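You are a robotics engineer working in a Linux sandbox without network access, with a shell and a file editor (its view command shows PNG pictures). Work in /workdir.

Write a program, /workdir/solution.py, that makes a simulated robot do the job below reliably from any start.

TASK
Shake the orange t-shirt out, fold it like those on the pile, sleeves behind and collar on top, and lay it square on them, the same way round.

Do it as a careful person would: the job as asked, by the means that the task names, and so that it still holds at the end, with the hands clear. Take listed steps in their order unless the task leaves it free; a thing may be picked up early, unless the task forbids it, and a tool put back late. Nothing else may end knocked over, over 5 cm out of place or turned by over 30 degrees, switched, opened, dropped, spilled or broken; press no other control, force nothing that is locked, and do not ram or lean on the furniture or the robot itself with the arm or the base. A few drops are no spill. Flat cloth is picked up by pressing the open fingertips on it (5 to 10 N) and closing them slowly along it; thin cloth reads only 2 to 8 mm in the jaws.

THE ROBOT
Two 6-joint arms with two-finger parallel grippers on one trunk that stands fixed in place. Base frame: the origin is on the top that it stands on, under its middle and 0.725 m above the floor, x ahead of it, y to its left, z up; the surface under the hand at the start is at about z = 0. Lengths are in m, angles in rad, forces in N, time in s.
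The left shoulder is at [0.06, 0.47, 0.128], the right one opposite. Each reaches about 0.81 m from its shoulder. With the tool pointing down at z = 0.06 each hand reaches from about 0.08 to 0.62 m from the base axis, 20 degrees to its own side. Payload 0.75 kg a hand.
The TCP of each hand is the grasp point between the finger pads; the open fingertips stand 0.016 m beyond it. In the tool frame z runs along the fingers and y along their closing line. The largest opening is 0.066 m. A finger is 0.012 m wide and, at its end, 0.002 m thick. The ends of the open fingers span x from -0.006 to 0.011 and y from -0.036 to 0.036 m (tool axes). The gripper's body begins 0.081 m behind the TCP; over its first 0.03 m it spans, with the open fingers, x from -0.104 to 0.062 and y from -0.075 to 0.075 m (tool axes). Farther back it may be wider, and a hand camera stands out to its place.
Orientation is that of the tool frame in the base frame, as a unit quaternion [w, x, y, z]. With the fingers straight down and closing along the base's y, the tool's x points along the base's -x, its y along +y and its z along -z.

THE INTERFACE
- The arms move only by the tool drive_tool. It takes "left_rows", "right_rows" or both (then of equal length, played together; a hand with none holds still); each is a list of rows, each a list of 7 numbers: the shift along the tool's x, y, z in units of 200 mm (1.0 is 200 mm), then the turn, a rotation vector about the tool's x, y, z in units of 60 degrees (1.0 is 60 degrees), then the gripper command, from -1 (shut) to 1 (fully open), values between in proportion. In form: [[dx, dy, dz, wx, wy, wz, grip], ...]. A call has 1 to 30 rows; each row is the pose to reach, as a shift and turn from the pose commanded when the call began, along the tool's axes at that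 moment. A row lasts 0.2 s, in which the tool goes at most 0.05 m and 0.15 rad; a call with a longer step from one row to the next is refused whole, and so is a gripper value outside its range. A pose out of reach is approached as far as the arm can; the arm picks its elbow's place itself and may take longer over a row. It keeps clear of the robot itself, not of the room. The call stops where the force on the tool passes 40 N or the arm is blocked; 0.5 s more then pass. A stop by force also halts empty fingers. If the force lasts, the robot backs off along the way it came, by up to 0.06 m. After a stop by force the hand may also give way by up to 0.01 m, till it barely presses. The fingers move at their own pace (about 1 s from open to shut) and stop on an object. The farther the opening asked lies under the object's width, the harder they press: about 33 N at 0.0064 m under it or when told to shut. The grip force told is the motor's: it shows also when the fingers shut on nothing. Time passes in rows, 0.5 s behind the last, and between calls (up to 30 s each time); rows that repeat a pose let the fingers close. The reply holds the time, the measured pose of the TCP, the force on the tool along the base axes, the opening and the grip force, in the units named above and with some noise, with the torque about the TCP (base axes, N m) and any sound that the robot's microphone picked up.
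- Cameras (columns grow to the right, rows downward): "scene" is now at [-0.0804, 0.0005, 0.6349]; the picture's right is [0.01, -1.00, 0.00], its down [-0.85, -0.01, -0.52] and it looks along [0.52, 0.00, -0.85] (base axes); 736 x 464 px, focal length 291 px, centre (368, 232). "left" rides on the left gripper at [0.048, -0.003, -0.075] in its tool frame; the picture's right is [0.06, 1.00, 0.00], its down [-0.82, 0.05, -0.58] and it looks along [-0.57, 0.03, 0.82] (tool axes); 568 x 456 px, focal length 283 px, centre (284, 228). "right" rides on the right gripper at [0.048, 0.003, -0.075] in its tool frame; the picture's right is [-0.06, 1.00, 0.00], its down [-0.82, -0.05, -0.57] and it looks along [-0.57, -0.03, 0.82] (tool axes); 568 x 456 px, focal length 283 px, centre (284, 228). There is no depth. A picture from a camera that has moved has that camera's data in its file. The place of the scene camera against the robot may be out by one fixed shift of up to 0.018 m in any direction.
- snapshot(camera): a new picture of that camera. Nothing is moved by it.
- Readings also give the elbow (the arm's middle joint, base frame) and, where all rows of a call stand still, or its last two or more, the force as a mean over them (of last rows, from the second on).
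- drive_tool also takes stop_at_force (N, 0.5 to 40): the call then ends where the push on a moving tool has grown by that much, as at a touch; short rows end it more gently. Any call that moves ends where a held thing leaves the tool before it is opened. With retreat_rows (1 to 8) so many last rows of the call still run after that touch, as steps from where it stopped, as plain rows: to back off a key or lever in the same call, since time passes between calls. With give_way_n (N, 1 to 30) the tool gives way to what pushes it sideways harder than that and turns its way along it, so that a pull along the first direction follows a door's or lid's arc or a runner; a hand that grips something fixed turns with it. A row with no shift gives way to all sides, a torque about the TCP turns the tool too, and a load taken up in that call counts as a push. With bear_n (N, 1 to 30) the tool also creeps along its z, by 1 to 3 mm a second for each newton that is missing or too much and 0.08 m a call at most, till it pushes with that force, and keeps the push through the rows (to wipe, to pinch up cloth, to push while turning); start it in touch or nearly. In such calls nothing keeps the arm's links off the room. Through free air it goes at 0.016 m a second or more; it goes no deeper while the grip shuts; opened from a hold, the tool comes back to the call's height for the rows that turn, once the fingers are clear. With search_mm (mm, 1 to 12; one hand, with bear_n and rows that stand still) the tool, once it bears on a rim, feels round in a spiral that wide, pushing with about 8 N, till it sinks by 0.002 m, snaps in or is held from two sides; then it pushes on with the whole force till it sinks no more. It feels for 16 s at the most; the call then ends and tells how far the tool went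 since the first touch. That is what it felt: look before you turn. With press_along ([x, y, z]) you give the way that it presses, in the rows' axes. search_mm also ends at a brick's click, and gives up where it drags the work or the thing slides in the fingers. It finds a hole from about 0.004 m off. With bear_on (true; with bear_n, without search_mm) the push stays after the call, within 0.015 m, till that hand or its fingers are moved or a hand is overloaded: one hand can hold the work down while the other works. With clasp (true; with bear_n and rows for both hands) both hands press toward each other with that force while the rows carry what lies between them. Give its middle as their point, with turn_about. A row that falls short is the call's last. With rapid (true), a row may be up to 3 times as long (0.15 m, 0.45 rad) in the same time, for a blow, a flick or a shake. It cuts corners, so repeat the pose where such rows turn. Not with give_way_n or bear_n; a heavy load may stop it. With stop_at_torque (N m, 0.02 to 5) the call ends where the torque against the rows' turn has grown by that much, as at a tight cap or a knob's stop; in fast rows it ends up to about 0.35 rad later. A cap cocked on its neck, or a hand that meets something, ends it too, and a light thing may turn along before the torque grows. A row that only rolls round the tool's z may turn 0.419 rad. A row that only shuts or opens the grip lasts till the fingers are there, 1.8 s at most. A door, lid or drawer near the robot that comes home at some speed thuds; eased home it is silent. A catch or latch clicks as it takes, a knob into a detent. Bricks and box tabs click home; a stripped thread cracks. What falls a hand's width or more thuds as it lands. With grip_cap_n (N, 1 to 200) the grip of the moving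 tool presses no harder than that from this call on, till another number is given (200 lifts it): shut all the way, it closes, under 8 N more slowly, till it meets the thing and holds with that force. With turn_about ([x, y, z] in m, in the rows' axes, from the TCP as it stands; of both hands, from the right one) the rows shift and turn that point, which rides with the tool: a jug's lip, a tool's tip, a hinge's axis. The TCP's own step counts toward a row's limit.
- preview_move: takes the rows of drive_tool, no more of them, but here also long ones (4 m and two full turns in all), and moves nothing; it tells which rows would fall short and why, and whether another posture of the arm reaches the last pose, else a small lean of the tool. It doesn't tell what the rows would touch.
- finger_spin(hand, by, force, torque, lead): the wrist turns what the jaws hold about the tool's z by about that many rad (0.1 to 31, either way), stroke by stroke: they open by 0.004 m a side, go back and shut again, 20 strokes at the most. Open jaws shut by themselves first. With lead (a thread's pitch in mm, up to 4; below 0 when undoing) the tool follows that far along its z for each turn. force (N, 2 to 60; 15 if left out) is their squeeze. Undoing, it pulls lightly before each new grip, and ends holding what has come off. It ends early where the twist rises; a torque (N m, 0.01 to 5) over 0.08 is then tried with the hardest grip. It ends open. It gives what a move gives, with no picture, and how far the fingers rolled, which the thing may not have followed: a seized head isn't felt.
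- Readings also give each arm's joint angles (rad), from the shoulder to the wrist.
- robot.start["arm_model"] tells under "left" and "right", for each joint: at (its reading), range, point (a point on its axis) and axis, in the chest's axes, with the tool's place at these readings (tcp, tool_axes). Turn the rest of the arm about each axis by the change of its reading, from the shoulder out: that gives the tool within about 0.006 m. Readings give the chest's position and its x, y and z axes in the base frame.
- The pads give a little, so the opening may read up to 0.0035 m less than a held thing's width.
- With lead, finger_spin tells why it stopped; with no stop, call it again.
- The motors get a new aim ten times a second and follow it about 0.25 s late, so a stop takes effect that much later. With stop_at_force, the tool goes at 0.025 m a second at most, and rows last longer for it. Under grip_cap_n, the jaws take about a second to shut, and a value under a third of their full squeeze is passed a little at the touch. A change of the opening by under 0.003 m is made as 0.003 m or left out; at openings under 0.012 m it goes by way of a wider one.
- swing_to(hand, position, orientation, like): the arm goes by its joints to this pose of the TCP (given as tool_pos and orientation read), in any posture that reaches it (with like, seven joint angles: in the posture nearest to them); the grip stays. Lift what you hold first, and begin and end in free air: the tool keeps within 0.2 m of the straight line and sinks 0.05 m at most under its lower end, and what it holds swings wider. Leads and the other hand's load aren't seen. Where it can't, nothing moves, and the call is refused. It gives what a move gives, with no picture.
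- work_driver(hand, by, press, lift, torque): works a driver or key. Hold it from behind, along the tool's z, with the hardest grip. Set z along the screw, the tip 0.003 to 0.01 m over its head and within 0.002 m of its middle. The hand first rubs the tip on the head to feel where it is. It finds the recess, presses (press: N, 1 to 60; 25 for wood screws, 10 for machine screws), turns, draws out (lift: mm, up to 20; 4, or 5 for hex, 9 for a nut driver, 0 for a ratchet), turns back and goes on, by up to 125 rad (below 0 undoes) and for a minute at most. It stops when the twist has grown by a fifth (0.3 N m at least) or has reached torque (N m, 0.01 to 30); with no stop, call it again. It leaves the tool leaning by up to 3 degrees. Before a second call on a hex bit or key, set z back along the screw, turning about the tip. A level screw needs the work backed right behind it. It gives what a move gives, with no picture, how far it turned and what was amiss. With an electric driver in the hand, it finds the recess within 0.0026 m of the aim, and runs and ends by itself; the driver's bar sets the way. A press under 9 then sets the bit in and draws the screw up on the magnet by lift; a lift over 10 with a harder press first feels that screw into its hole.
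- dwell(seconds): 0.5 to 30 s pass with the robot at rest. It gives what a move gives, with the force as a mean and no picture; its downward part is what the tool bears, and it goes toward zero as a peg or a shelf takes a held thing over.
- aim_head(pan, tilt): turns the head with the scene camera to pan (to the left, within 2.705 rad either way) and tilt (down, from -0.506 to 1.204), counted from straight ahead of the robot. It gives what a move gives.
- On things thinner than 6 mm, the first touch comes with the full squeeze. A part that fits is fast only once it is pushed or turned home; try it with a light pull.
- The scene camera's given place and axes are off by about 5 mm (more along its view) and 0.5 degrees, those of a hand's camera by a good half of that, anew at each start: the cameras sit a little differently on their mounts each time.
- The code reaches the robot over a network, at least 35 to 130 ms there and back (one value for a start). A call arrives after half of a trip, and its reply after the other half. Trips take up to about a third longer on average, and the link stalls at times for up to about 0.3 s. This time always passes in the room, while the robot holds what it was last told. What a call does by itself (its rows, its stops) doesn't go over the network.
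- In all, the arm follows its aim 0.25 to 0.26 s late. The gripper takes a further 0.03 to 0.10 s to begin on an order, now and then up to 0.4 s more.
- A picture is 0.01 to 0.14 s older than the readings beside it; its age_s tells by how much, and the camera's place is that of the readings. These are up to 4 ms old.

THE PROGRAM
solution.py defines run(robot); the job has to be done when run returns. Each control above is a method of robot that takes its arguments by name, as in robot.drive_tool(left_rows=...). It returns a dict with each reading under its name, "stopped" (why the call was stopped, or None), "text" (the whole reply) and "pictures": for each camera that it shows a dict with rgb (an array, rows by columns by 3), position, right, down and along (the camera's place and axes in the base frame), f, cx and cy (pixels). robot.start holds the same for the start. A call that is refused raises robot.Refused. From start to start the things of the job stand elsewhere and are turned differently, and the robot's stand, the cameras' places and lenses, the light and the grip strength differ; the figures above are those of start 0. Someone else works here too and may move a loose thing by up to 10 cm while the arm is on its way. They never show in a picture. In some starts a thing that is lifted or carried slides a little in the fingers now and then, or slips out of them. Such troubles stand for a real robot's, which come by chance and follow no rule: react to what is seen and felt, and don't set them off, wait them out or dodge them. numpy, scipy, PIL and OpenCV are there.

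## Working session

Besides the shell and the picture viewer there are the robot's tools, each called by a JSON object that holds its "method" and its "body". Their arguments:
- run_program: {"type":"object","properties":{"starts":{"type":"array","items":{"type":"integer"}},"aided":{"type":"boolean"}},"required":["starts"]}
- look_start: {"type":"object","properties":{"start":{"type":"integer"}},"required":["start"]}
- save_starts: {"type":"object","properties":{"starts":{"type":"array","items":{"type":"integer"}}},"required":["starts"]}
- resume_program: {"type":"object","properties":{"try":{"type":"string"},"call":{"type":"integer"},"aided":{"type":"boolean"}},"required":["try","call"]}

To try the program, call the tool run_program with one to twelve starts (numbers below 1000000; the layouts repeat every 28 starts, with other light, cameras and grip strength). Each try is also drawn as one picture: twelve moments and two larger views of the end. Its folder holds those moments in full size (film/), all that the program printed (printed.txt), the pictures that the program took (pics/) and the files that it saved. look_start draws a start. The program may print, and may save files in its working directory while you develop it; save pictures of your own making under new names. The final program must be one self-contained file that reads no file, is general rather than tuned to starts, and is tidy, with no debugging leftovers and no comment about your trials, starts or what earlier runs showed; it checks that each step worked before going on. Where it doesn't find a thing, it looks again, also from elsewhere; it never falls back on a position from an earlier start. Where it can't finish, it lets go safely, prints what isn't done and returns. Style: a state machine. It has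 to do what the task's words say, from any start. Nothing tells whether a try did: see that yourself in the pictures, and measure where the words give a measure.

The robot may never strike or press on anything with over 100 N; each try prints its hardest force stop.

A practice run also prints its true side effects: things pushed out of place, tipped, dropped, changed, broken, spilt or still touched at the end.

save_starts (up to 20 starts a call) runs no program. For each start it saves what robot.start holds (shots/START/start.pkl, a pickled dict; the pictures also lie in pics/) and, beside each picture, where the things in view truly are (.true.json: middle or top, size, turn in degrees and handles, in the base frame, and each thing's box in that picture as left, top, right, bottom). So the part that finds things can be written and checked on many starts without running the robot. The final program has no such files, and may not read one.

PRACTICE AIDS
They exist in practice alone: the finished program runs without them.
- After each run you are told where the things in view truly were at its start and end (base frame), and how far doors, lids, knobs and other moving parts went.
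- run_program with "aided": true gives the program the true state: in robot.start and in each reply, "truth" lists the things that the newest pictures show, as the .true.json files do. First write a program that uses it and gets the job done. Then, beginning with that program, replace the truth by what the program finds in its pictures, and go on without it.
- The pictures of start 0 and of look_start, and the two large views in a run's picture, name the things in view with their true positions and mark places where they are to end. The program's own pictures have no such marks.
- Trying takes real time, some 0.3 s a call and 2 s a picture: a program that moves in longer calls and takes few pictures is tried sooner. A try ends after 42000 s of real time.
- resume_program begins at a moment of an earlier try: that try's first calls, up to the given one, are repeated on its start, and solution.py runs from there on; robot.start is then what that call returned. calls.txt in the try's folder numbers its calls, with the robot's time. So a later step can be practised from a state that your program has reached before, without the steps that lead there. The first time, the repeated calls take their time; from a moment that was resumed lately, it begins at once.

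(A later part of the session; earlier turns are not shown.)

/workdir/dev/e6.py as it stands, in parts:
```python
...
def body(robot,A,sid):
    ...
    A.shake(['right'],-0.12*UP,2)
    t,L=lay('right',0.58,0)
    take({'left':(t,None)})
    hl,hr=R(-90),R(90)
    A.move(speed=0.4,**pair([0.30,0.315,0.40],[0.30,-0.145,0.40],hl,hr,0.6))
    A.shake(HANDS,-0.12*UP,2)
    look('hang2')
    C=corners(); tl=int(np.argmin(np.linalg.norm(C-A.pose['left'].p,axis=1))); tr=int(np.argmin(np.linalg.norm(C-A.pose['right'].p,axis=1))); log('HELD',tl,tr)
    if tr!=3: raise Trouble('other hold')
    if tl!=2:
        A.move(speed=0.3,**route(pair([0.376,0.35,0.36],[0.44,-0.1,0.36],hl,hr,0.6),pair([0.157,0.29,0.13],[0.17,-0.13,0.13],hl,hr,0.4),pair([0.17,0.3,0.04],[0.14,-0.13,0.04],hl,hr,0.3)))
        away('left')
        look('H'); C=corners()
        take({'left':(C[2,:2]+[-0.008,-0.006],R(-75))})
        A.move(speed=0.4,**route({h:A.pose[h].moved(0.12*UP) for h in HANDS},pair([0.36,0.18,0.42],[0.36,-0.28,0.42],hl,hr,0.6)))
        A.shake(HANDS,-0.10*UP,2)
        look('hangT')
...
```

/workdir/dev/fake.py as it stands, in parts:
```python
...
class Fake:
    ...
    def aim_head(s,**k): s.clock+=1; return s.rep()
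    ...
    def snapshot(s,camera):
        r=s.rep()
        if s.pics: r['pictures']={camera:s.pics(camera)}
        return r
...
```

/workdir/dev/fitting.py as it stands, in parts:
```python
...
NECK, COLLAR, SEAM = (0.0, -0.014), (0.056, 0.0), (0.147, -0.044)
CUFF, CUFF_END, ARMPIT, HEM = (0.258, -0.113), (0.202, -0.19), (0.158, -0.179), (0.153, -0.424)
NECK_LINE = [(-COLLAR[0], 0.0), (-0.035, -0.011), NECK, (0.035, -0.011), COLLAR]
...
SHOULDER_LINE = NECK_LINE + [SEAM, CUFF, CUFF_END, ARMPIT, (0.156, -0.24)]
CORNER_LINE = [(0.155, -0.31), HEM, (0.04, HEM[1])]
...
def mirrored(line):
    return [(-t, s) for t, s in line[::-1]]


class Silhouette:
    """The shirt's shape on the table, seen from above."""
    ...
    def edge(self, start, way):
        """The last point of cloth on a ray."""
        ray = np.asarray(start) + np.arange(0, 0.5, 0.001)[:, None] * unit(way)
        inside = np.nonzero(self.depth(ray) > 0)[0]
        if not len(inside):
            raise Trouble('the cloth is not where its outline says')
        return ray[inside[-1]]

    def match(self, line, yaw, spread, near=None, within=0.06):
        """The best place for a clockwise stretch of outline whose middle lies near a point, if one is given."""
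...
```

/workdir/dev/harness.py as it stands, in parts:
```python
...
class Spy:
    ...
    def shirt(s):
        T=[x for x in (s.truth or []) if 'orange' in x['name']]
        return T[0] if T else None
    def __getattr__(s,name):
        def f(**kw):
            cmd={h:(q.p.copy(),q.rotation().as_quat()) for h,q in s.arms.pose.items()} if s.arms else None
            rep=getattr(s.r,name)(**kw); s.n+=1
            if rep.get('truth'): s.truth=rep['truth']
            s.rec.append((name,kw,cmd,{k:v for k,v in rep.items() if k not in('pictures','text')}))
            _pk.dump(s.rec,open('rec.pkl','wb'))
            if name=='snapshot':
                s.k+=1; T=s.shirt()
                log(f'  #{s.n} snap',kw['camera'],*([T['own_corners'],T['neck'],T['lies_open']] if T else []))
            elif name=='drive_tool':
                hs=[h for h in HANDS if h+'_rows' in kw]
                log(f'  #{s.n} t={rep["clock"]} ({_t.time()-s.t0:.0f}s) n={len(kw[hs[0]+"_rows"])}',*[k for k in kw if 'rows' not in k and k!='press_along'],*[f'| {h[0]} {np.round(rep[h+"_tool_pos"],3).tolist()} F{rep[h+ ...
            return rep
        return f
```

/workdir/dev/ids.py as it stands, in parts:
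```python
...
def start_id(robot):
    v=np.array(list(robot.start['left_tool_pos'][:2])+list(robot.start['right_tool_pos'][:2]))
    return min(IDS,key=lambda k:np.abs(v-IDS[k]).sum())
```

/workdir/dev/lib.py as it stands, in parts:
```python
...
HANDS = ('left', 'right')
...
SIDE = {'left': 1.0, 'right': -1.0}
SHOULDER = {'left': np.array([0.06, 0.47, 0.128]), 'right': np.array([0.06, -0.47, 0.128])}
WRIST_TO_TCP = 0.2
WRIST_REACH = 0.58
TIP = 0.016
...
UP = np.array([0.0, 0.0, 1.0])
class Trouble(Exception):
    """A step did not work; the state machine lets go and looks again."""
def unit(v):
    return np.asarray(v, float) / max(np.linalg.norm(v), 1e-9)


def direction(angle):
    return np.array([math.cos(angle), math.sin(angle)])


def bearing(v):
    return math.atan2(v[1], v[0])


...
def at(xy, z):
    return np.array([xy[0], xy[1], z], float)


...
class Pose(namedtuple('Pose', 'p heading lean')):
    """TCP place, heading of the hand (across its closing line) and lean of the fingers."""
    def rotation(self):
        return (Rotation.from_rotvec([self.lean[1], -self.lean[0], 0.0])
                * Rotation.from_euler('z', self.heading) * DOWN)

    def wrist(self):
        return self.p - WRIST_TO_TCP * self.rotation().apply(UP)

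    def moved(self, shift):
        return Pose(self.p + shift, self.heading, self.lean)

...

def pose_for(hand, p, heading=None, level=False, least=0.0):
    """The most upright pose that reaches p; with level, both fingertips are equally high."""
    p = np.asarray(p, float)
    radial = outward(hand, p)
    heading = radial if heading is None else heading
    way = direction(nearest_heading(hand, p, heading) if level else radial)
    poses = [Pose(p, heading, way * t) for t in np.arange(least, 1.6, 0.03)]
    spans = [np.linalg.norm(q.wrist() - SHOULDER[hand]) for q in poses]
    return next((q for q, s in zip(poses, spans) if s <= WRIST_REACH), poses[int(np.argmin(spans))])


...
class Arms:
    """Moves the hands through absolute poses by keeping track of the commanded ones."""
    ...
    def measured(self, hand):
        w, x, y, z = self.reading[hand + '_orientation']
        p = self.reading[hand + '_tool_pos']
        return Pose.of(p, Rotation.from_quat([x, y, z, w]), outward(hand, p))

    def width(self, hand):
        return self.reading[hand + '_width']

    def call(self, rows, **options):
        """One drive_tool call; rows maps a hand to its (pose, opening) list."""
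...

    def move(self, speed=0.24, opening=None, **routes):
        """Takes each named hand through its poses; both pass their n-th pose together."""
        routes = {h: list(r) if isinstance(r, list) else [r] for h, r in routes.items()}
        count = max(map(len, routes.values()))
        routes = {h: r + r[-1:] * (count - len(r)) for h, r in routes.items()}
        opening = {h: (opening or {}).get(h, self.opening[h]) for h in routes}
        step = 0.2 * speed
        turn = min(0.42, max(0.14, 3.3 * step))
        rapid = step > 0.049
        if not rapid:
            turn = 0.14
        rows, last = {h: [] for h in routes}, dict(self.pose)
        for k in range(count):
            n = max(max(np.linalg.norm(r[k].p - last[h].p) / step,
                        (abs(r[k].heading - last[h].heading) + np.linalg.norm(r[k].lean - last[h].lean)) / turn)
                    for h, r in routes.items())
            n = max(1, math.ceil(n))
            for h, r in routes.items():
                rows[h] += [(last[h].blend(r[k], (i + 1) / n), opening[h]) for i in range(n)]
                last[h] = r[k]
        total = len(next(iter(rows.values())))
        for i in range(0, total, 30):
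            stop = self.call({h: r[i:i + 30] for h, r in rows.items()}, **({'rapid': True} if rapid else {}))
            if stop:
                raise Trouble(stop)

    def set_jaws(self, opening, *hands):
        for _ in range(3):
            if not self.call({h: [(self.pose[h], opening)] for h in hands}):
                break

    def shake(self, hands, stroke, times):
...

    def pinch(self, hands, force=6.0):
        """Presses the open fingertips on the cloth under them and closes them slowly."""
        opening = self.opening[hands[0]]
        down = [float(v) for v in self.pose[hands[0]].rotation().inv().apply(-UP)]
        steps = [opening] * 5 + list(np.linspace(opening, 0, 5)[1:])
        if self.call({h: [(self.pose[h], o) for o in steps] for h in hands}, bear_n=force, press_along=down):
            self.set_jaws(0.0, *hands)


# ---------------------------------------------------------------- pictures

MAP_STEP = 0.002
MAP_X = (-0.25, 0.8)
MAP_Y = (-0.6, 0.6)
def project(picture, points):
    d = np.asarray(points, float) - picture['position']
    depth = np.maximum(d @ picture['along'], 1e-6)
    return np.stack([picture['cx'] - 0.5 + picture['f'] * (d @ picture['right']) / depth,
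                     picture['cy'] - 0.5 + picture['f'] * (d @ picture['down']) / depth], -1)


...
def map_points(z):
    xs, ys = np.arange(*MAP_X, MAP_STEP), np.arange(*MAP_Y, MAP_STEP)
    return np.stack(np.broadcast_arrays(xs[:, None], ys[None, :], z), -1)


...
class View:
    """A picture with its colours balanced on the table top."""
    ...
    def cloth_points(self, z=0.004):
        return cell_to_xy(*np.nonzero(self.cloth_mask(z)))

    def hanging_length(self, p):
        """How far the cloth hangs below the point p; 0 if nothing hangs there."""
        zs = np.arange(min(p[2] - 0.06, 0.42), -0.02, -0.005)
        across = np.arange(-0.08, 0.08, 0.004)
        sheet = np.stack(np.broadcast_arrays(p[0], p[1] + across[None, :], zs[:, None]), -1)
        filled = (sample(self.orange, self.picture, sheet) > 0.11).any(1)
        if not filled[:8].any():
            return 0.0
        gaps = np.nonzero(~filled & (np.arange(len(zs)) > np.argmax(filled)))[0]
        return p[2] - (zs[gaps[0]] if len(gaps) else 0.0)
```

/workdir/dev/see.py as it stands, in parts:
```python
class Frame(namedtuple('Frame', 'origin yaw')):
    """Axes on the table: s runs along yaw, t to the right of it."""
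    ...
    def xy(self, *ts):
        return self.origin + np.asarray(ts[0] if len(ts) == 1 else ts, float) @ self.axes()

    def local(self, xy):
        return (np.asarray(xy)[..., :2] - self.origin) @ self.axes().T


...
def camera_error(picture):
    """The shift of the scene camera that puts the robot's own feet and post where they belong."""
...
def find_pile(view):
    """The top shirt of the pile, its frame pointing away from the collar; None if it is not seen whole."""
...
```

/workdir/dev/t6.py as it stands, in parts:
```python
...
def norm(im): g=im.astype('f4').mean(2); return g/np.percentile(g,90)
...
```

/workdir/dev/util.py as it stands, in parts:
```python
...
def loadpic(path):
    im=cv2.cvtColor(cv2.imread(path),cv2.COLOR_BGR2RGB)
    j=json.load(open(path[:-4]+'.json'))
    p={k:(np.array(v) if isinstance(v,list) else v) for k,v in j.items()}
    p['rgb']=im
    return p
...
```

View /workdir/dev/o1.png

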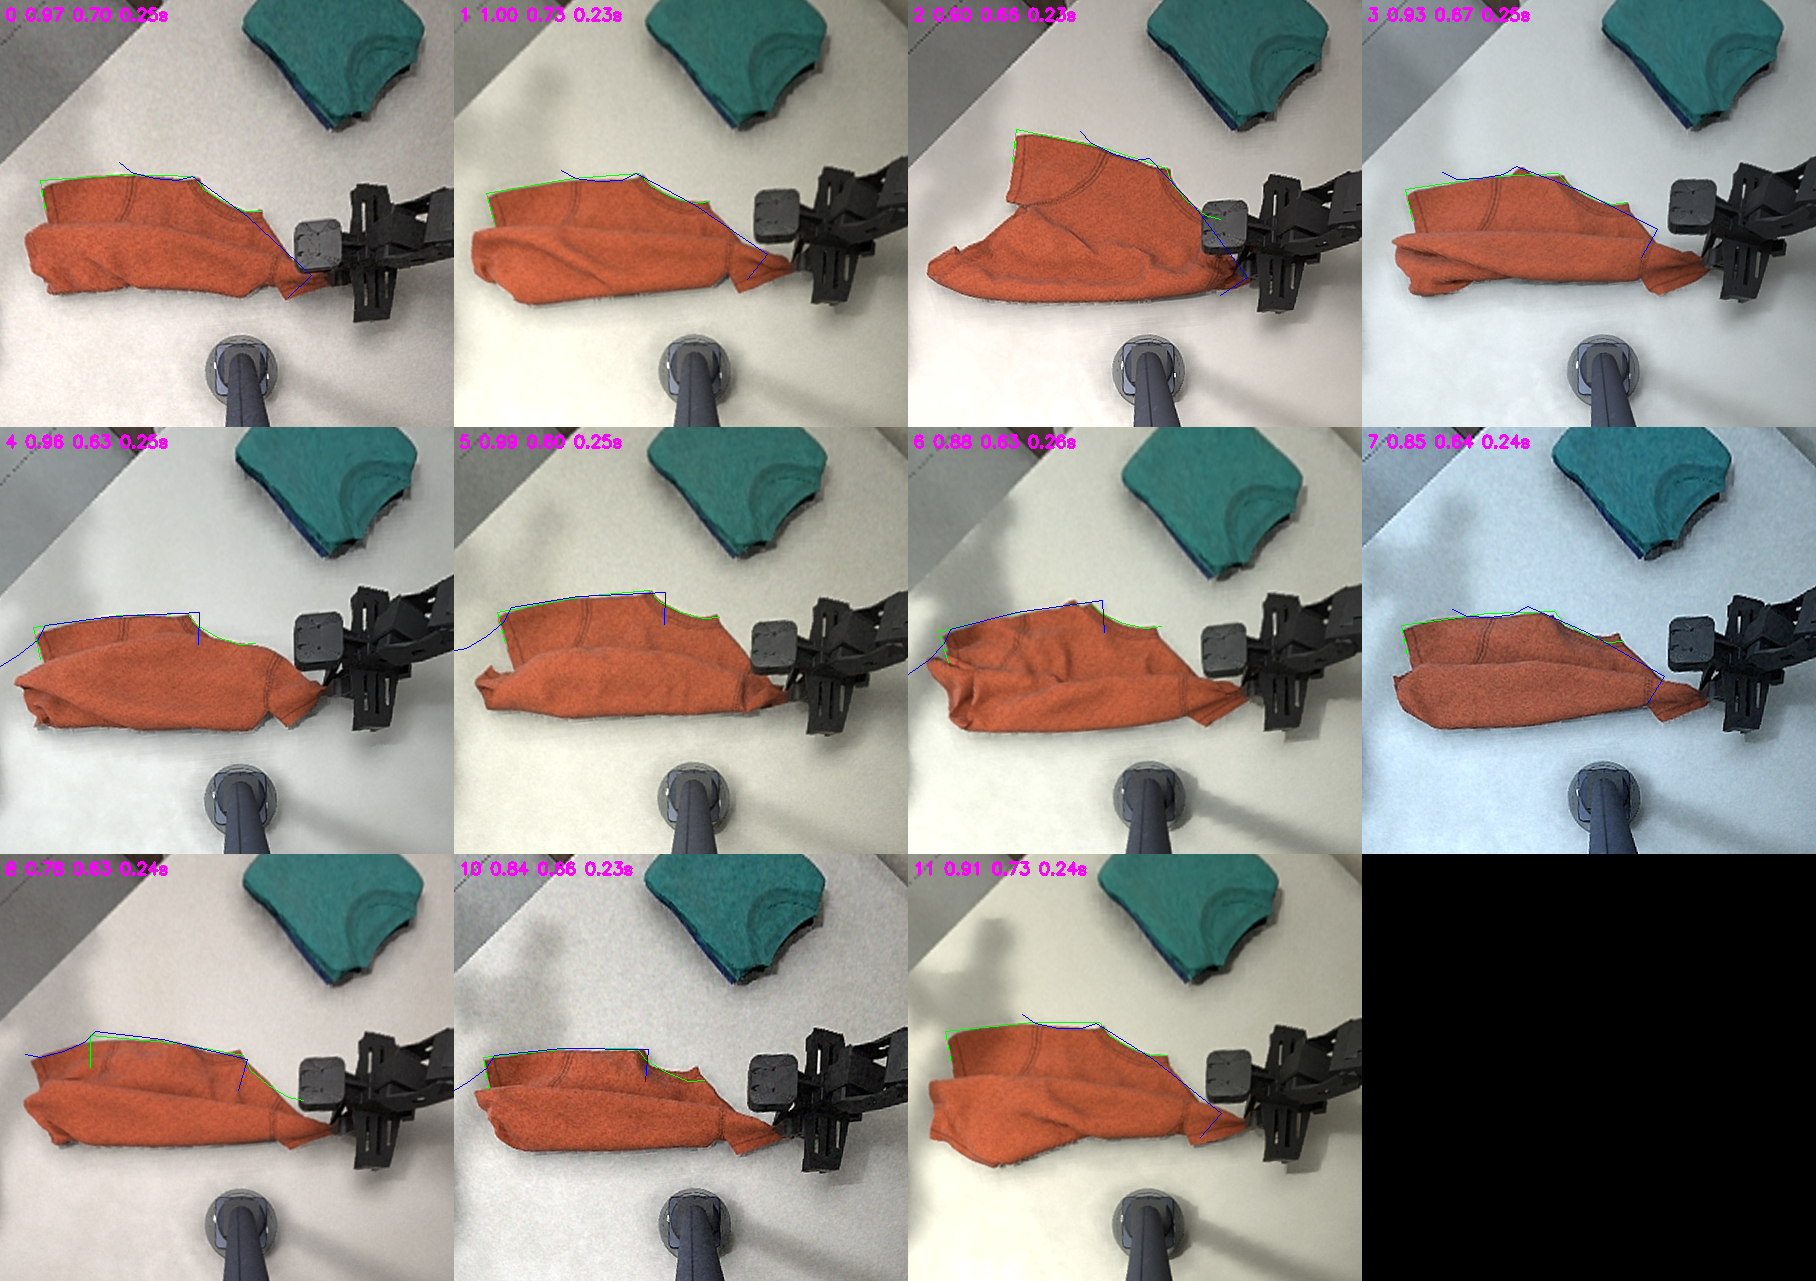

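View /workdir/dev/o2.png

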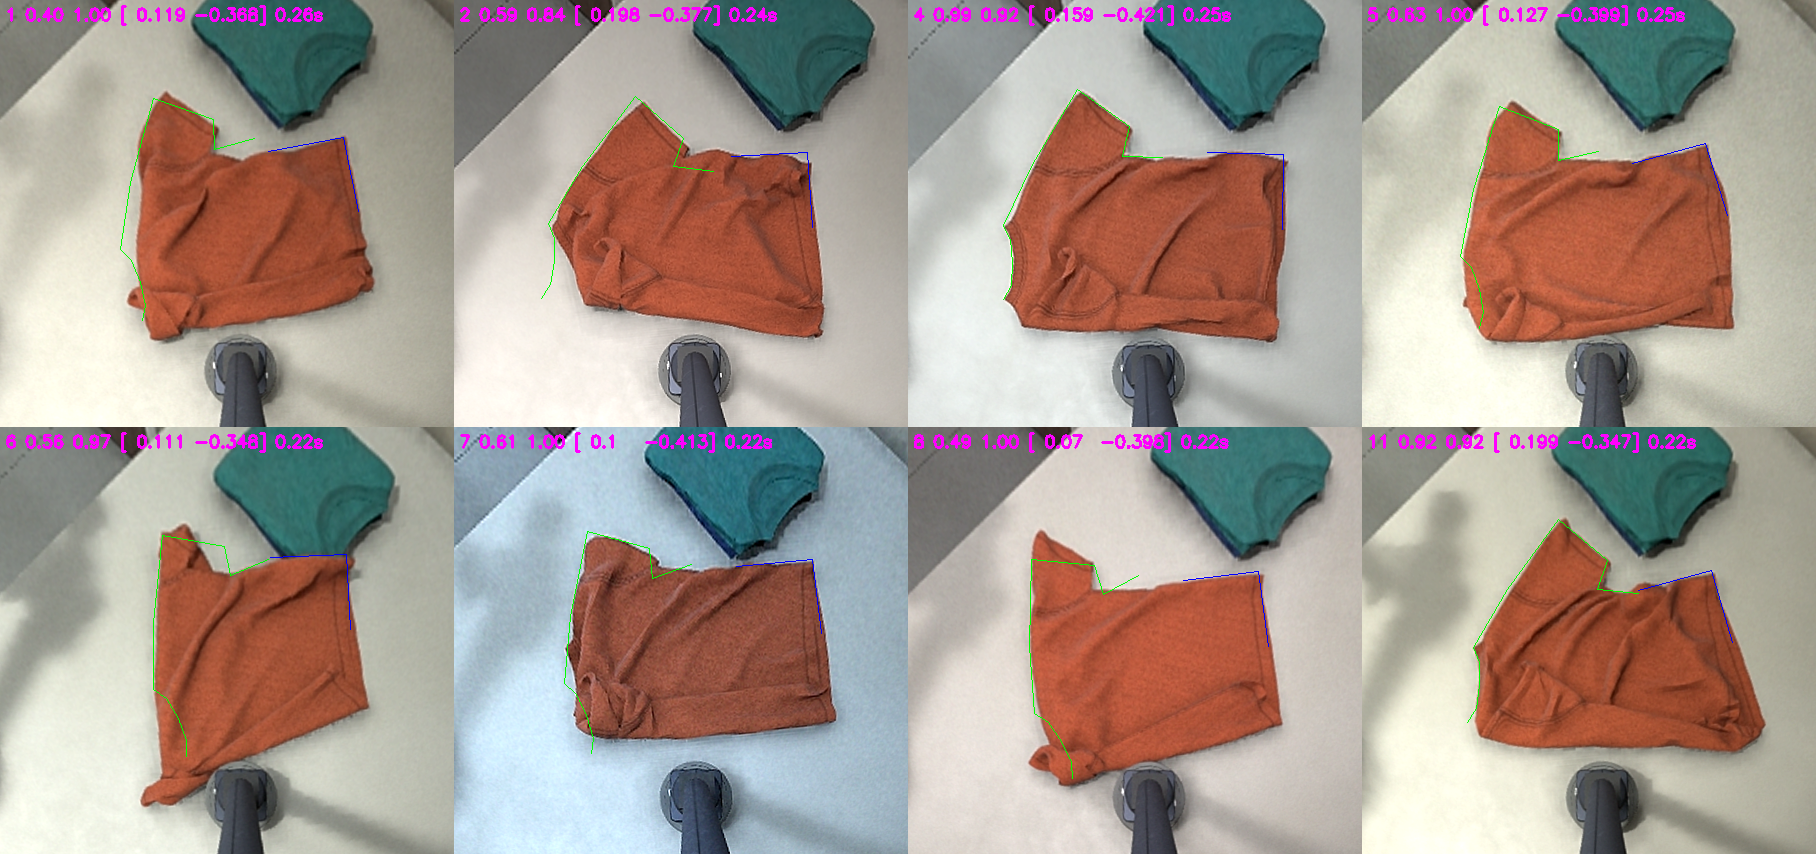

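View /workdir/dev/o.png

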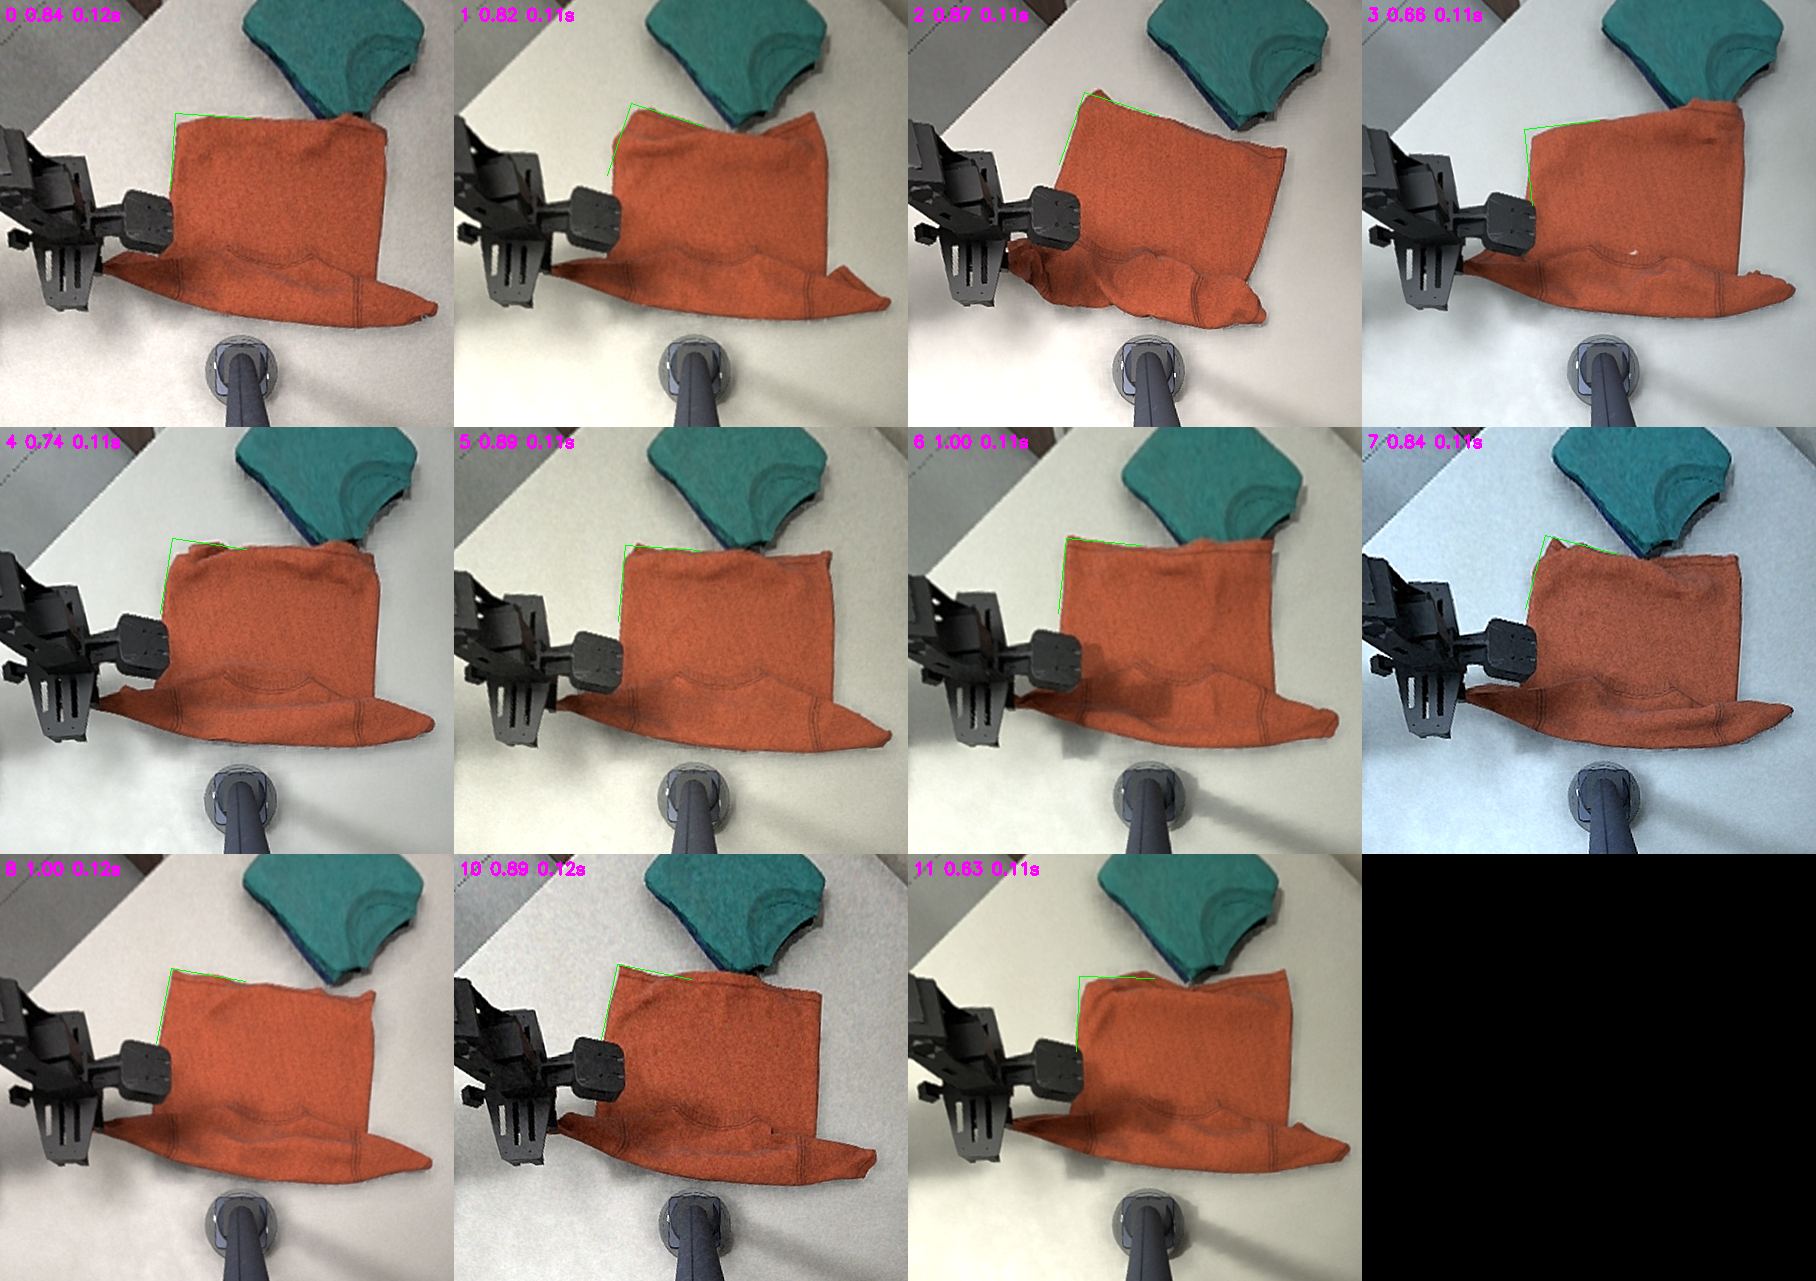

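```bash
cd /workdir/dev; python - <<'E'
s=open('lib.py').read()
s=s.replace('''def pose_for(hand, p, heading=None, level=False, least=0.0):''','''def pose_for(hand, p, heading=None, level=False, least=0.0, lean=(0.0, 0.0)):''')
s=s.replace('''poses = [Pose(p, heading, way * t) for t in np.arange(least, 1.6, 0.03)]
    spans = [np.linalg.norm(q.wrist() - SHOULDER[hand]) for q in poses]
    return next((q for q, s in zip(poses, spans) if s <= WRIST_REACH), poses[int(np.argmin(spans))])''','''leans = lean + np.arange(least, 1.6, 0.02)[:, None] * way
    angles = np.linalg.norm(leans, axis=1, keepdims=True)
    wrists = p - WRIST_TO_TCP * np.hstack([leans * np.sinc(angles / math.pi), -np.cos(angles)])
    spans = np.linalg.norm(wrists - SHOULDER[hand], axis=1)
    return Pose(p, heading, leans[np.argmax(spans <= max(WRIST_REACH, spans.min()))])''')
s=s.replace('''    def move(self, speed=0.24, opening=None, **routes):''','''    def move(self, speed=0.24, opening=None, jaws_first=False, **routes):''')
s=s.replace('''        rows, last = {h: [] for h in routes}, dict(self.pose)
''','''        rows, last = {h: [(self.pose[h], opening[h])] * jaws_first for h in routes}, dict(self.pose)
''')
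s=s.replace('''    def pinch(self, hands, force=6.0):
        """Presses the open fingertips on the cloth under them and closes them slowly."""
        opening = self.opening[hands[0]]
        down = [float(v) for v in self.pose[hands[0]].rotation().inv().apply(-UP)]
        steps = [opening] * 5 + list(np.linspace(opening, 0, 5)[1:])
        if self.call({h: [(self.pose[h], o) for o in steps] for h in hands}, bear_n=force, press_along=down):
''','''    def pinch(self, hands, force=6.0):
        """Presses the open fingertips on the cloth under them and closes them slowly."""
        opening = self.opening[hands[0]]
        down = unit(sum(self.pose[h].rotation().inv().apply(-UP) for h in hands)).tolist()
        steps = [opening] * 5 + list(np.linspace(opening, 0, 5)[1:])
        aims = {h: self.pose[h].moved(at(self.pose[h].p - self.measured(h).p, 0.0)) for h in hands}
        if self.call({h: [(aims[h], o) for o in steps] for h in hands}, bear_n=force, press_along=down):
''')
open('lib.py','w').write(s)
s=open('harness.py').read()
s=s.replace('''rep['stopped'] or '')
''','''rep['stopped'] or '')
                if 'bear_n' not in kw and any(np.linalg.norm(cmd[h][0]+Rotation.from_quat(cmd[h][1]).apply(np.array(kw[h+'_rows'][-1][:3])*.2)-rep[h+'_tool_pos'])>.02 for h in hs): log('OFF',rep.get('text','')[:400].replace('\\n',' '))
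''')
s=s.replace("            _pk.dump(s.rec,open('rec.pkl','wb'))\n","            if name=='snapshot': _pk.dump(s.rec,open('rec.pkl','wb'))\n")
open('harness.py','w').write(s)
E
cat > e7.py <<'E'

R=math.radians
G=0.093
def run(robot):
    sid=start_id(robot); robot=Spy(robot); A=Arms(robot); robot.arms=A
    try: body(robot,A,sid)
    except Trouble as e: log('TROUBLE',e); print('trouble',e); robot.snapshot(camera='scene')
def body(robot,A,sid):
    err=[]
    def view(p):
        if not err: err.append(camera_error(p)); log('CAM',err[0])
        return View(dict(p,position=p['position']+err[0]))
    def look(tag=''): log('LOOK',tag); return view(robot.snapshot(camera='scene')['pictures']['scene'])
    def park(h): return pose_for(h,[0.2,SIDE[h]*0.40,0.24])
    def take(q,opening=0.04,together=True):
        A.move(speed=0.5,opening={h:opening for h in q},**{h:([A.pose[h].moved(0.07*UP)] if A.pose[h].p[2]<0.09 else [A.pose[h]])+[p.moved(0.06*UP)] for h,p in q.items()})
        A.move(speed=0.2,**q)
        A.pinch(list(q))
        for h in q:
            for k in range(3):
                log('PINCH',h,q[h].p,A.measured(h).p,A.width(h),'lean',np.linalg.norm(A.pose[h].lean))
                if A.width(h)>=0.001: break
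                if k==2: raise Trouble('empty')
                A.move(speed=0.2,opening={h:opening+0.008},**{h:[q[h].moved(0.02*UP)]*5+[q[h]]}); A.pinch([h],8.0)
    def spot(h,xy,heading=None,least=0.0,z=0.0): return pose_for(h,at(xy,z+TIP+0.009),heading,level=True,least=least)
    def tip(P,way,r):
        t=P[np.argmax(P@way)]
        return P[np.linalg.norm(P-t,axis=1)<r].mean(0)
    def lay(h,H):
        s=SIDE[h]
        v=look(); L=v.hanging_length(A.measured(h).p); log('LENGTH',L)
        if L==0: raise Trouble('nothing hangs')
        A.move(speed=0.3,**{h:[pose_for(h,[0.22,-s*0.06,min(H,L+0.03)]),pose_for(h,[0.22,s*0.27,max(0.06,L-0.22)])]})
        return tip(look().cloth_points(),np.array([0,-s]),0.03)
    def route(*poses): return {h:[q[h] for q in poses] for h in poses[0]}
    def pair(l,r,least=0.0,tilt=(0,0),turn=(0,0)):
        b=bearing(np.subtract(l,r))
        return dict(left=pose_for('left',l,b-math.pi+turn[0],lean=np.add(tilt,least*direction(b-math.pi))),right=pose_for('right',r,b+turn[1],lean=np.add(tilt,least*direction(b))))
    def line(c,b,span,z,least=0.0,tilt=(0,0),dz=0.0,turn=(0,0)):
        e=span/2*direction(b); return pair(at(c+e,z),at(c-e,z+dz),least,tilt,turn)
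    def away(*hs,opening=0.03,shift=(0,0)):
        A.move(speed=0.4,opening={h:opening for h in hs},jaws_first=True,**{h:[A.pose[h].moved(at(shift,0.012)),A.pose[h].moved(at(shift,0.1)),park(h)] for h in hs})
    rep=robot.aim_head(pan=0.1,tilt=1.08); A.reading.update(rep)
    v=look('start'); P=v.cloth_points(0.04); c=P.mean(0)
    P0=find_pile(v).frame
    A.move(speed=0.55,opening={'left':0.042},left=pose_for('left',at(c,0.13)),right=pose_for('right',[0.24,-0.38,0.22]))
    A.move(left=pose_for('left',at(c,0.058))); A.set_jaws(0,'left'); log('HEAP',A.width('left'))
    A.move(speed=0.45,left=[pose_for('left',at(c,0.22)),pose_for('left',[0.22,-0.04,0.42])])
    A.shake(['left'],-0.12*UP,2)
    take({'right':spot('right',lay('left',0.42))})
    A.move(speed=0.45,opening={'left':0.04},jaws_first=True,left=[A.pose['left'].moved(0.1*UP),park('left')],right=[A.pose['right'].moved(0.1*UP),pose_for('right',[0.22,0.04,0.58])])
    A.shake(['right'],-0.12*UP,2)
    take({'left':spot('left',lay('right',0.58))})
    A.move(speed=0.4,**pair([0.30,0.315,0.40],[0.30,-0.145,0.40],0.6))
    A.shake(HANDS,-0.12*UP,2)
    look('hang2')
    C=np.array(robot.shirt()['own_corners']); tl=int(np.argmin(np.linalg.norm(C-A.pose['left'].p,axis=1))); tr=int(np.argmin(np.linalg.norm(C-A.pose['right'].p,axis=1))); log('HELD',tl,tr)
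    if tr!=3: raise Trouble('other hold')
    b=R(100); d=direction(R(10)); cT=np.array([0.41,0.17])
    if tl!=2:
        A.move(speed=0.3,**route(pair([0.40,0.35,0.34],[0.44,-0.1,0.34],0.6),pair([0.15,0.29,0.13],[0.16,-0.13,0.13],0.4),pair([0.15,0.3,0.04],[0.13,-0.13,0.04],0.3)))
        away('left',opening=0.035)
        P=look('H').cloth_points()
        take({'left':spot('left',tip(P,direction(R(28)),0.045),R(-75))})
        A.move(speed=0.4,**route({h:A.pose[h].moved(0.12*UP) for h in HANDS},line(cT-0.05*d,b,0.46,0.42,0.6)))
        A.shake(HANDS,-0.08*UP,2)
        look('hangT')
    z0=[0.345,0.33][sid//2%2]
    A.move(speed=0.3,**route(line(cT+0.02*d,b,0.46,z0,0.5),line(cT-0.09*d,b,0.46,z0-0.04,0.4),line(cT-0.26*d,b,0.46,0.18,0.1)))
    A.move(speed=0.45,opening={'left':0.04},jaws_first=True,left=pose_for('left',[0.14,0.30,0.28]))
    P=look('T').cloth_points()
    take({'left':spot('left',tip(P[P[:,0]>0.26],direction(R(-35)),0.045),R(-100))})
    # sleeve and hem corner: lay the other side out, front up
    span=[0.33,0.35][sid%2]; b=R(70); d=direction(R(-20)); e=direction(b); dz=[0.0,-0.04,0.04][sid//4]
    def side(q,z,least): return line(q*d+0.09*e,b,span,z-dz/2,least,dz=dz)
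    A.move(speed=0.4,**route({h:A.pose[h].moved(0.12*UP) for h in HANDS},side(0.24,0.53,0.6)))
    A.shake(HANDS,-0.10*UP,3)
    look('hangS')
    A.move(speed=0.3,**side(0.085,0.47,0.5))
    A.move(speed=0.26,**route(side(0.085,0.43,0.5),side(0.21,0.32,0.4),side(0.30,0.255,0.3),side(0.41,0.14,0.2)))
    away(*HANDS,opening=0.035)
    sg=1; yaw=R(250)
    for n in range(3):
        S=Silhouette(look('flat%d'%n)); flip=(lambda l:l) if sg>0 else mirrored
        m=S.match(flip(SHOULDER_LINE),yaw,R(45)); F=m.frame
        k=S.match(flip(CORNER_LINE),yaw,R(35),near=Frame(F.xy(sg*.158,-.179),yaw).xy(-sg*.03,-.2),within=0.1); K=k.frame
        ps=S.edge(F.xy(sg*G,-0.12),direction(F.yaw))-0.026*direction(F.yaw)
        ph=S.edge(K.xy(sg*G,-0.33),-direction(K.yaw))+0.028*direction(K.yaw)
        length=np.linalg.norm(ps-ph); log('FLAT',m.quality,k.quality,math.degrees(F.yaw),math.degrees(K.yaw),F.local(K.xy(sg*HEM[0],HEM[1])),ps,ph,length)
        good=m.quality>0.75 and length>0.315
        b=bearing(ph-ps)
        take(dict(left=spot('left',ph,b-math.pi),right=spot('right',ps,b)))
        span=0.352 if length>0.325 else length+0.015
        again=n==0 and (sid%3==2 or not good)
        b=R(85) if again else R(62); e=direction(b); d=direction(b-math.pi/2)
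        c=np.array([0.0,0.125]) if again else 0.115*e
        A.move(speed=0.4,**route({h:A.pose[h].moved(0.10*UP) for h in HANDS},line(c+0.25*d,b,span,0.46,0.45)))
        A.shake(HANDS,-0.09*UP,3)
        look('hangG%d'%n)
        if not again: break
        def at_(q,z,least=0.3,tilt=0.0): return line(c+(0.09+q)*d,b,span,z,least,tilt*d)
        A.move(speed=0.3,**at_(0.36,0.39,0.4))
        A.move(speed=0.24,**route(at_(0.36,0.355,0.4),at_(0.30,0.31),at_(0.24,0.25),at_(0.17,0.20),at_(0.06,0.09,0.2),at_(0,0.036,0.2)))
        away(*HANDS)
        sg=-1; yaw=b+math.pi
    # S-lay
    c=c+0.205*d; w=-sg*d
    def sl(q,zf,least=0.3,tilt=0.0): return line(c+q*w,b,span,zf+0.018,least,-tilt*w)
    drag=[0.0,0.02][sid//2%2]; turnz=[0.168,0.168,0.155][sid//4]; tilt=[0.65,0.3][sid%2]
    A.move(speed=0.3,**sl(0.115,0.36,0.4))
    A.move(speed=0.2,**route(sl(0.115,0.335,0.4),sl(0.06,0.30),sl(-0.028,0.228),sl(-0.115,turnz)))
    look('turn')
    A.move(speed=0.2,**route(sl(-0.06,0.13,0.3,0.3*tilt),sl(0.01,0.065,0.3,0.7*tilt),sl(0.07+drag,0.02,0.3,tilt)))
    look('S')
    away(*HANDS,opening=0.024,shift=0.025*w)
    v=look('strip'); S=Silhouette(v); L=Frame(c-0.22*e,b+math.pi)
    top=[(-0.085,-0.014)]+NECK_LINE+[(0.085,-0.014)]
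    m=S.match(top,L.yaw,R(20),near=L.xy(0,-0.008),within=0.05)
    ss=np.array([-0.06,-0.14,-0.22,-0.30,-0.38]); T=np.array([[L.local(S.edge(L.xy(0,s),k*direction(L.yaw-math.pi/2)))[0] for k in (-1,1)] for s in ss])
    o=L.local(m.frame.origin); log('STRIP',m.quality,o,T.round(3).tolist(),L.local(S.edge(L.xy(0,-.3),e)))
    slope=np.polyfit(ss,T.mean(1),1)[0]; M=Frame(L.xy(T[2].mean(),o[1]-0.226),L.yaw-slope); half=min(0.075,np.diff(T[2])[0]/2-0.026)
    pile=find_pile(v); P0=pile.frame if pile else P0; P=Frame(P0.xy(0,-0.003),P0.yaw+R(1)); log('PILE',P.origin,math.degrees(P.yaw),bool(pile))
    hd=M.yaw+math.pi/2-2*math.pi
    q=dict(left=Pose(at(M.xy(half,0),TIP+0.013),hd,0.7*direction(hd)),right=Pose(at(M.xy(-half,0),TIP+0.013),hd+math.pi,-0.32*direction(hd)))
    take(q,opening=[0.04,0.046][sid%2])
    def over(s,zf,tilt=0.0):
        hd=P.yaw-math.pi/2
        return dict(left=pose_for('left',at(P.xy(-half,s),zf+0.016),hd,lean=0.7*direction(hd)-tilt*direction(P.yaw)),right=pose_for('right',at(P.xy(half,s),zf+0.016),hd+math.pi,lean=-tilt*direction(P.yaw)))
    A.move(speed=0.24,**{h:A.pose[h].moved(0.25*UP) for h in HANDS})
    look('hangP')
    s0,z0=[(-0.145,0.225),(-0.12,0.25),(-0.17,0.225)][sid%3]
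    A.move(speed=0.24,**route(over(s0+0.02,0.275),over(s0,z0)))
    look('ready')
    A.move(speed=0.18,**route(over(-0.02,0.155,0.2),over(0.05,0.10,0.4),over(0.098,0.066,0.5)))
    look('placed')
    away(*HANDS,opening=0.03,shift=0.025*direction(P.yaw))
    look('end')
E
cat > dry.py <<'E'
import os; os.chdir('/tmp')
import sys; sys.path.insert(0,'/workdir/dev')
from fake import *
exec(open('/workdir/solution.py').read())
def poly(pts):
    m=np.zeros(map_points(0).shape[:2],np.uint8); c=(np.array(pts)-(MAP_X[0],MAP_Y[0]))/MAP_STEP
    cv2.fillPoly(m,[c[:,::-1].round().astype(np.int32)],1); return m
half=[NECK,(0.035,-0.011),COLLAR,SEAM,CUFF,CUFF_END,ARMPIT,HEM]; full=np.array(half+mirrored(half))
strip=[NECK,(0.035,-0.011),COLLAR,(0.09,-0.016),(0.09,-0.424)]; strip=np.array(strip+mirrored(strip))
def box(x,y,r=0.012): return poly([(x-r,y-r),(x+r,y-r),(x+r,y+r),(x-r,y+r)])
for sid in map(int,sys.argv[1:]):
    print('=====',sid)
    Ls=iter([0.39,0.55]*5); View.hanging_length=lambda s,p: next(Ls)
    anon=iter([box(.2,.1),box(.2,-.02)]*5)
    d,e=direction(R(-20)),direction(R(70)); d2,e2=direction(R(-28)),direction(R(62))
    M=dict(start=box(.15,.13),H=box(.28,.28),T=box(.35,.02),flat0=poly(Frame(0.37*d-0.14*e,R(250)).xy(full)),flat1=poly(Frame(np.array([0.14,-0.11]),R(265)).xy(full)),strip=poly(Frame(0.205*d2-0.105*e2,R(242)).xy(strip)))
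    f=Fake(sid); pic=__import__('util').loadpic(f'/workdir/runs/009_start{sid}/pics/002_scene.png'); f.pics=lambda c: pic
    cur=[None]; _log=log
    View.cloth_mask=lambda s,z=0: M[cur[0]] if cur[0] else next(anon)
    def log(*a):
        if a[0]=='LOOK': cur[0]=a[1]; a[1] and print('      ',a[1],round(f.clock))
        if a[0] in('FLAT','STRIP','TROUBLE') and os.environ.get('V'): print(*a)
    Spy.shirt=lambda s: dict(own_corners=[[.26,.1,.17],[.28,.28,.32],[.3,.25,.14],[.27,-.14,.37]],neck=0,lies_open=0)
    f.wall=[.62,.57,.57,.62][sid%4]; run(f); log=_log
E
(cat lib.py see.py fitting.py harness.py ids.py e7.py) > ../solution.py; V=1 python dry.py 0 2
```

```text
===== 0
       start 1
  call 14 {'right reach': 0.006} {'left': [0.2, 0.4, 0.24], 'right': [0.22, 0.04, 0.58]}
       hang2 31
       H 36
       hangT 44
       T 48
       hangS 57
  call 45 {'left reach': -0.018} {'left': [0.2, 0.4, 0.24], 'right': [0.2, -0.4, 0.24]}
       flat0 65
FLAT 1.0 1.0 249.88452933749832 249.67810833322915 [ 0.15222619 -0.42503436] [ 0.22627833 -0.18364703] [0.34755756 0.14554188] 0.3508190257413176
       hangG0 74
       turn 77
  call 56 {'left pitch': -0.08, 'right post': 0.023} {'left': [0.26, 0.19, 0.04], 'right': [0.09, -0.12, 0.04]}
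       S 79
  call 58 {'left pitch': -0.08, 'right post': -0.001} {'left': [0.2, 0.4, 0.24], 'right': [0.2, -0.4, 0.24]}
       strip 83
STRIP 1.0 [-0.00028012  0.00081557] [[-0.09, 0.09], [-0.09, 0.09], [-0.09, 0.09], [-0.09, 0.09], [-0.09, 0.09]] [ 1.4053619e-20 -4.2500000e-01]
  call 63 {'right reach': -0.004} {'left': [0.18, 0.04, 0.27], 'right': [0.29, -0.02, 0.27]}
       hangP 90
  call 65 {'right reach': 0.008} {'left': [0.33, -0.19, 0.25], 'right': [0.42, -0.28, 0.24]}
       ready 93
  call 67 {'hands': 0.004} {'left': [0.5, -0.02, 0.09], 'right': [0.59, -0.11, 0.09]}
       placed 95
  call 69 {'right reach': -0.026} {'left': [0.2, 0.4, 0.24], 'right': [0.2, -0.4, 0.24]}
       end 98
===== 2
       start 1
  call 3 {'right wall': -0.026} {'left': [0.15, 0.13, 0.13], 'right': [0.24, -0.38, 0.22]}
  call 14 {'right reach': 0.006} {'left': [0.2, 0.4, 0.24], 'right': [0.22, 0.04, 0.58]}
       hang2 31
       H 36
       hangT 44
       T 48
       hangS 57
  call 45 {'left reach': -0.018} {'left': [0.2, 0.4, 0.24], 'right': [0.2, -0.4, 0.24]}
       flat0 65
FLAT 1.0 1.0 249.88452933749832 249.67810833322915 [ 0.15222619 -0.42503436] [ 0.22627833 -0.18364703] [0.34755756 0.14554188] 0.3508190257413176
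       hangG0 74
  call 54 {'left base': 0.02, 'right post': 0.025} {'left': [0.1, 0.29, 0.04], 'right': [0.07, -0.06, 0.04]}
  call 55 {'left base': 0.02, 'right post': 0.025} {'left': [0.2, 0.4, 0.24], 'right': [0.2, -0.4, 0.24]}
       flat1 81
FLAT 1.0 1.0 265.1691601222546 264.84865895951555 [-0.15466035 -0.4256826 ] [ 0.23751116 -0.07352304] [0.26864988 0.27711892] 0.352021875422
       hangG1 90
       turn 94
       S 96
  call 68 {'left reach': -0.017} {'left': [0.2, 0.4, 0.24], 'right': [0.2, -0.4, 0.24]}
       strip 99
STRIP 1.0 [-0.00028012  0.00081557] [[-0.09, 0.09], [-0.09, 0.09], [-0.09, 0.09], [-0.09, 0.09], [-0.09, 0.09]] [ 1.4053619e-20 -4.2500000e-01]
  call 73 {'right reach': -0.004} {'left': [0.18, 0.04, 0.27], 'right': [0.29, -0.02, 0.27]}
       hangP 107
  call 75 {'right reach': 0.008, 'right wall': 0.006} {'left': [0.31, -0.21, 0.24], 'right': [0.41, -0.3, 0.25]}
       ready 110
  call 77 {'right wall': 0.008, 'hands': 0.004} {'left': [0.5, -0.01, 0.09], 'right': [0.59, -0.1, 0.09]}
       placed 112
  call 79 {'right reach': -0.029} {'left': [0.2, 0.4, 0.24], 'right': [0.2, -0.4, 0.24]}
       end 115
```

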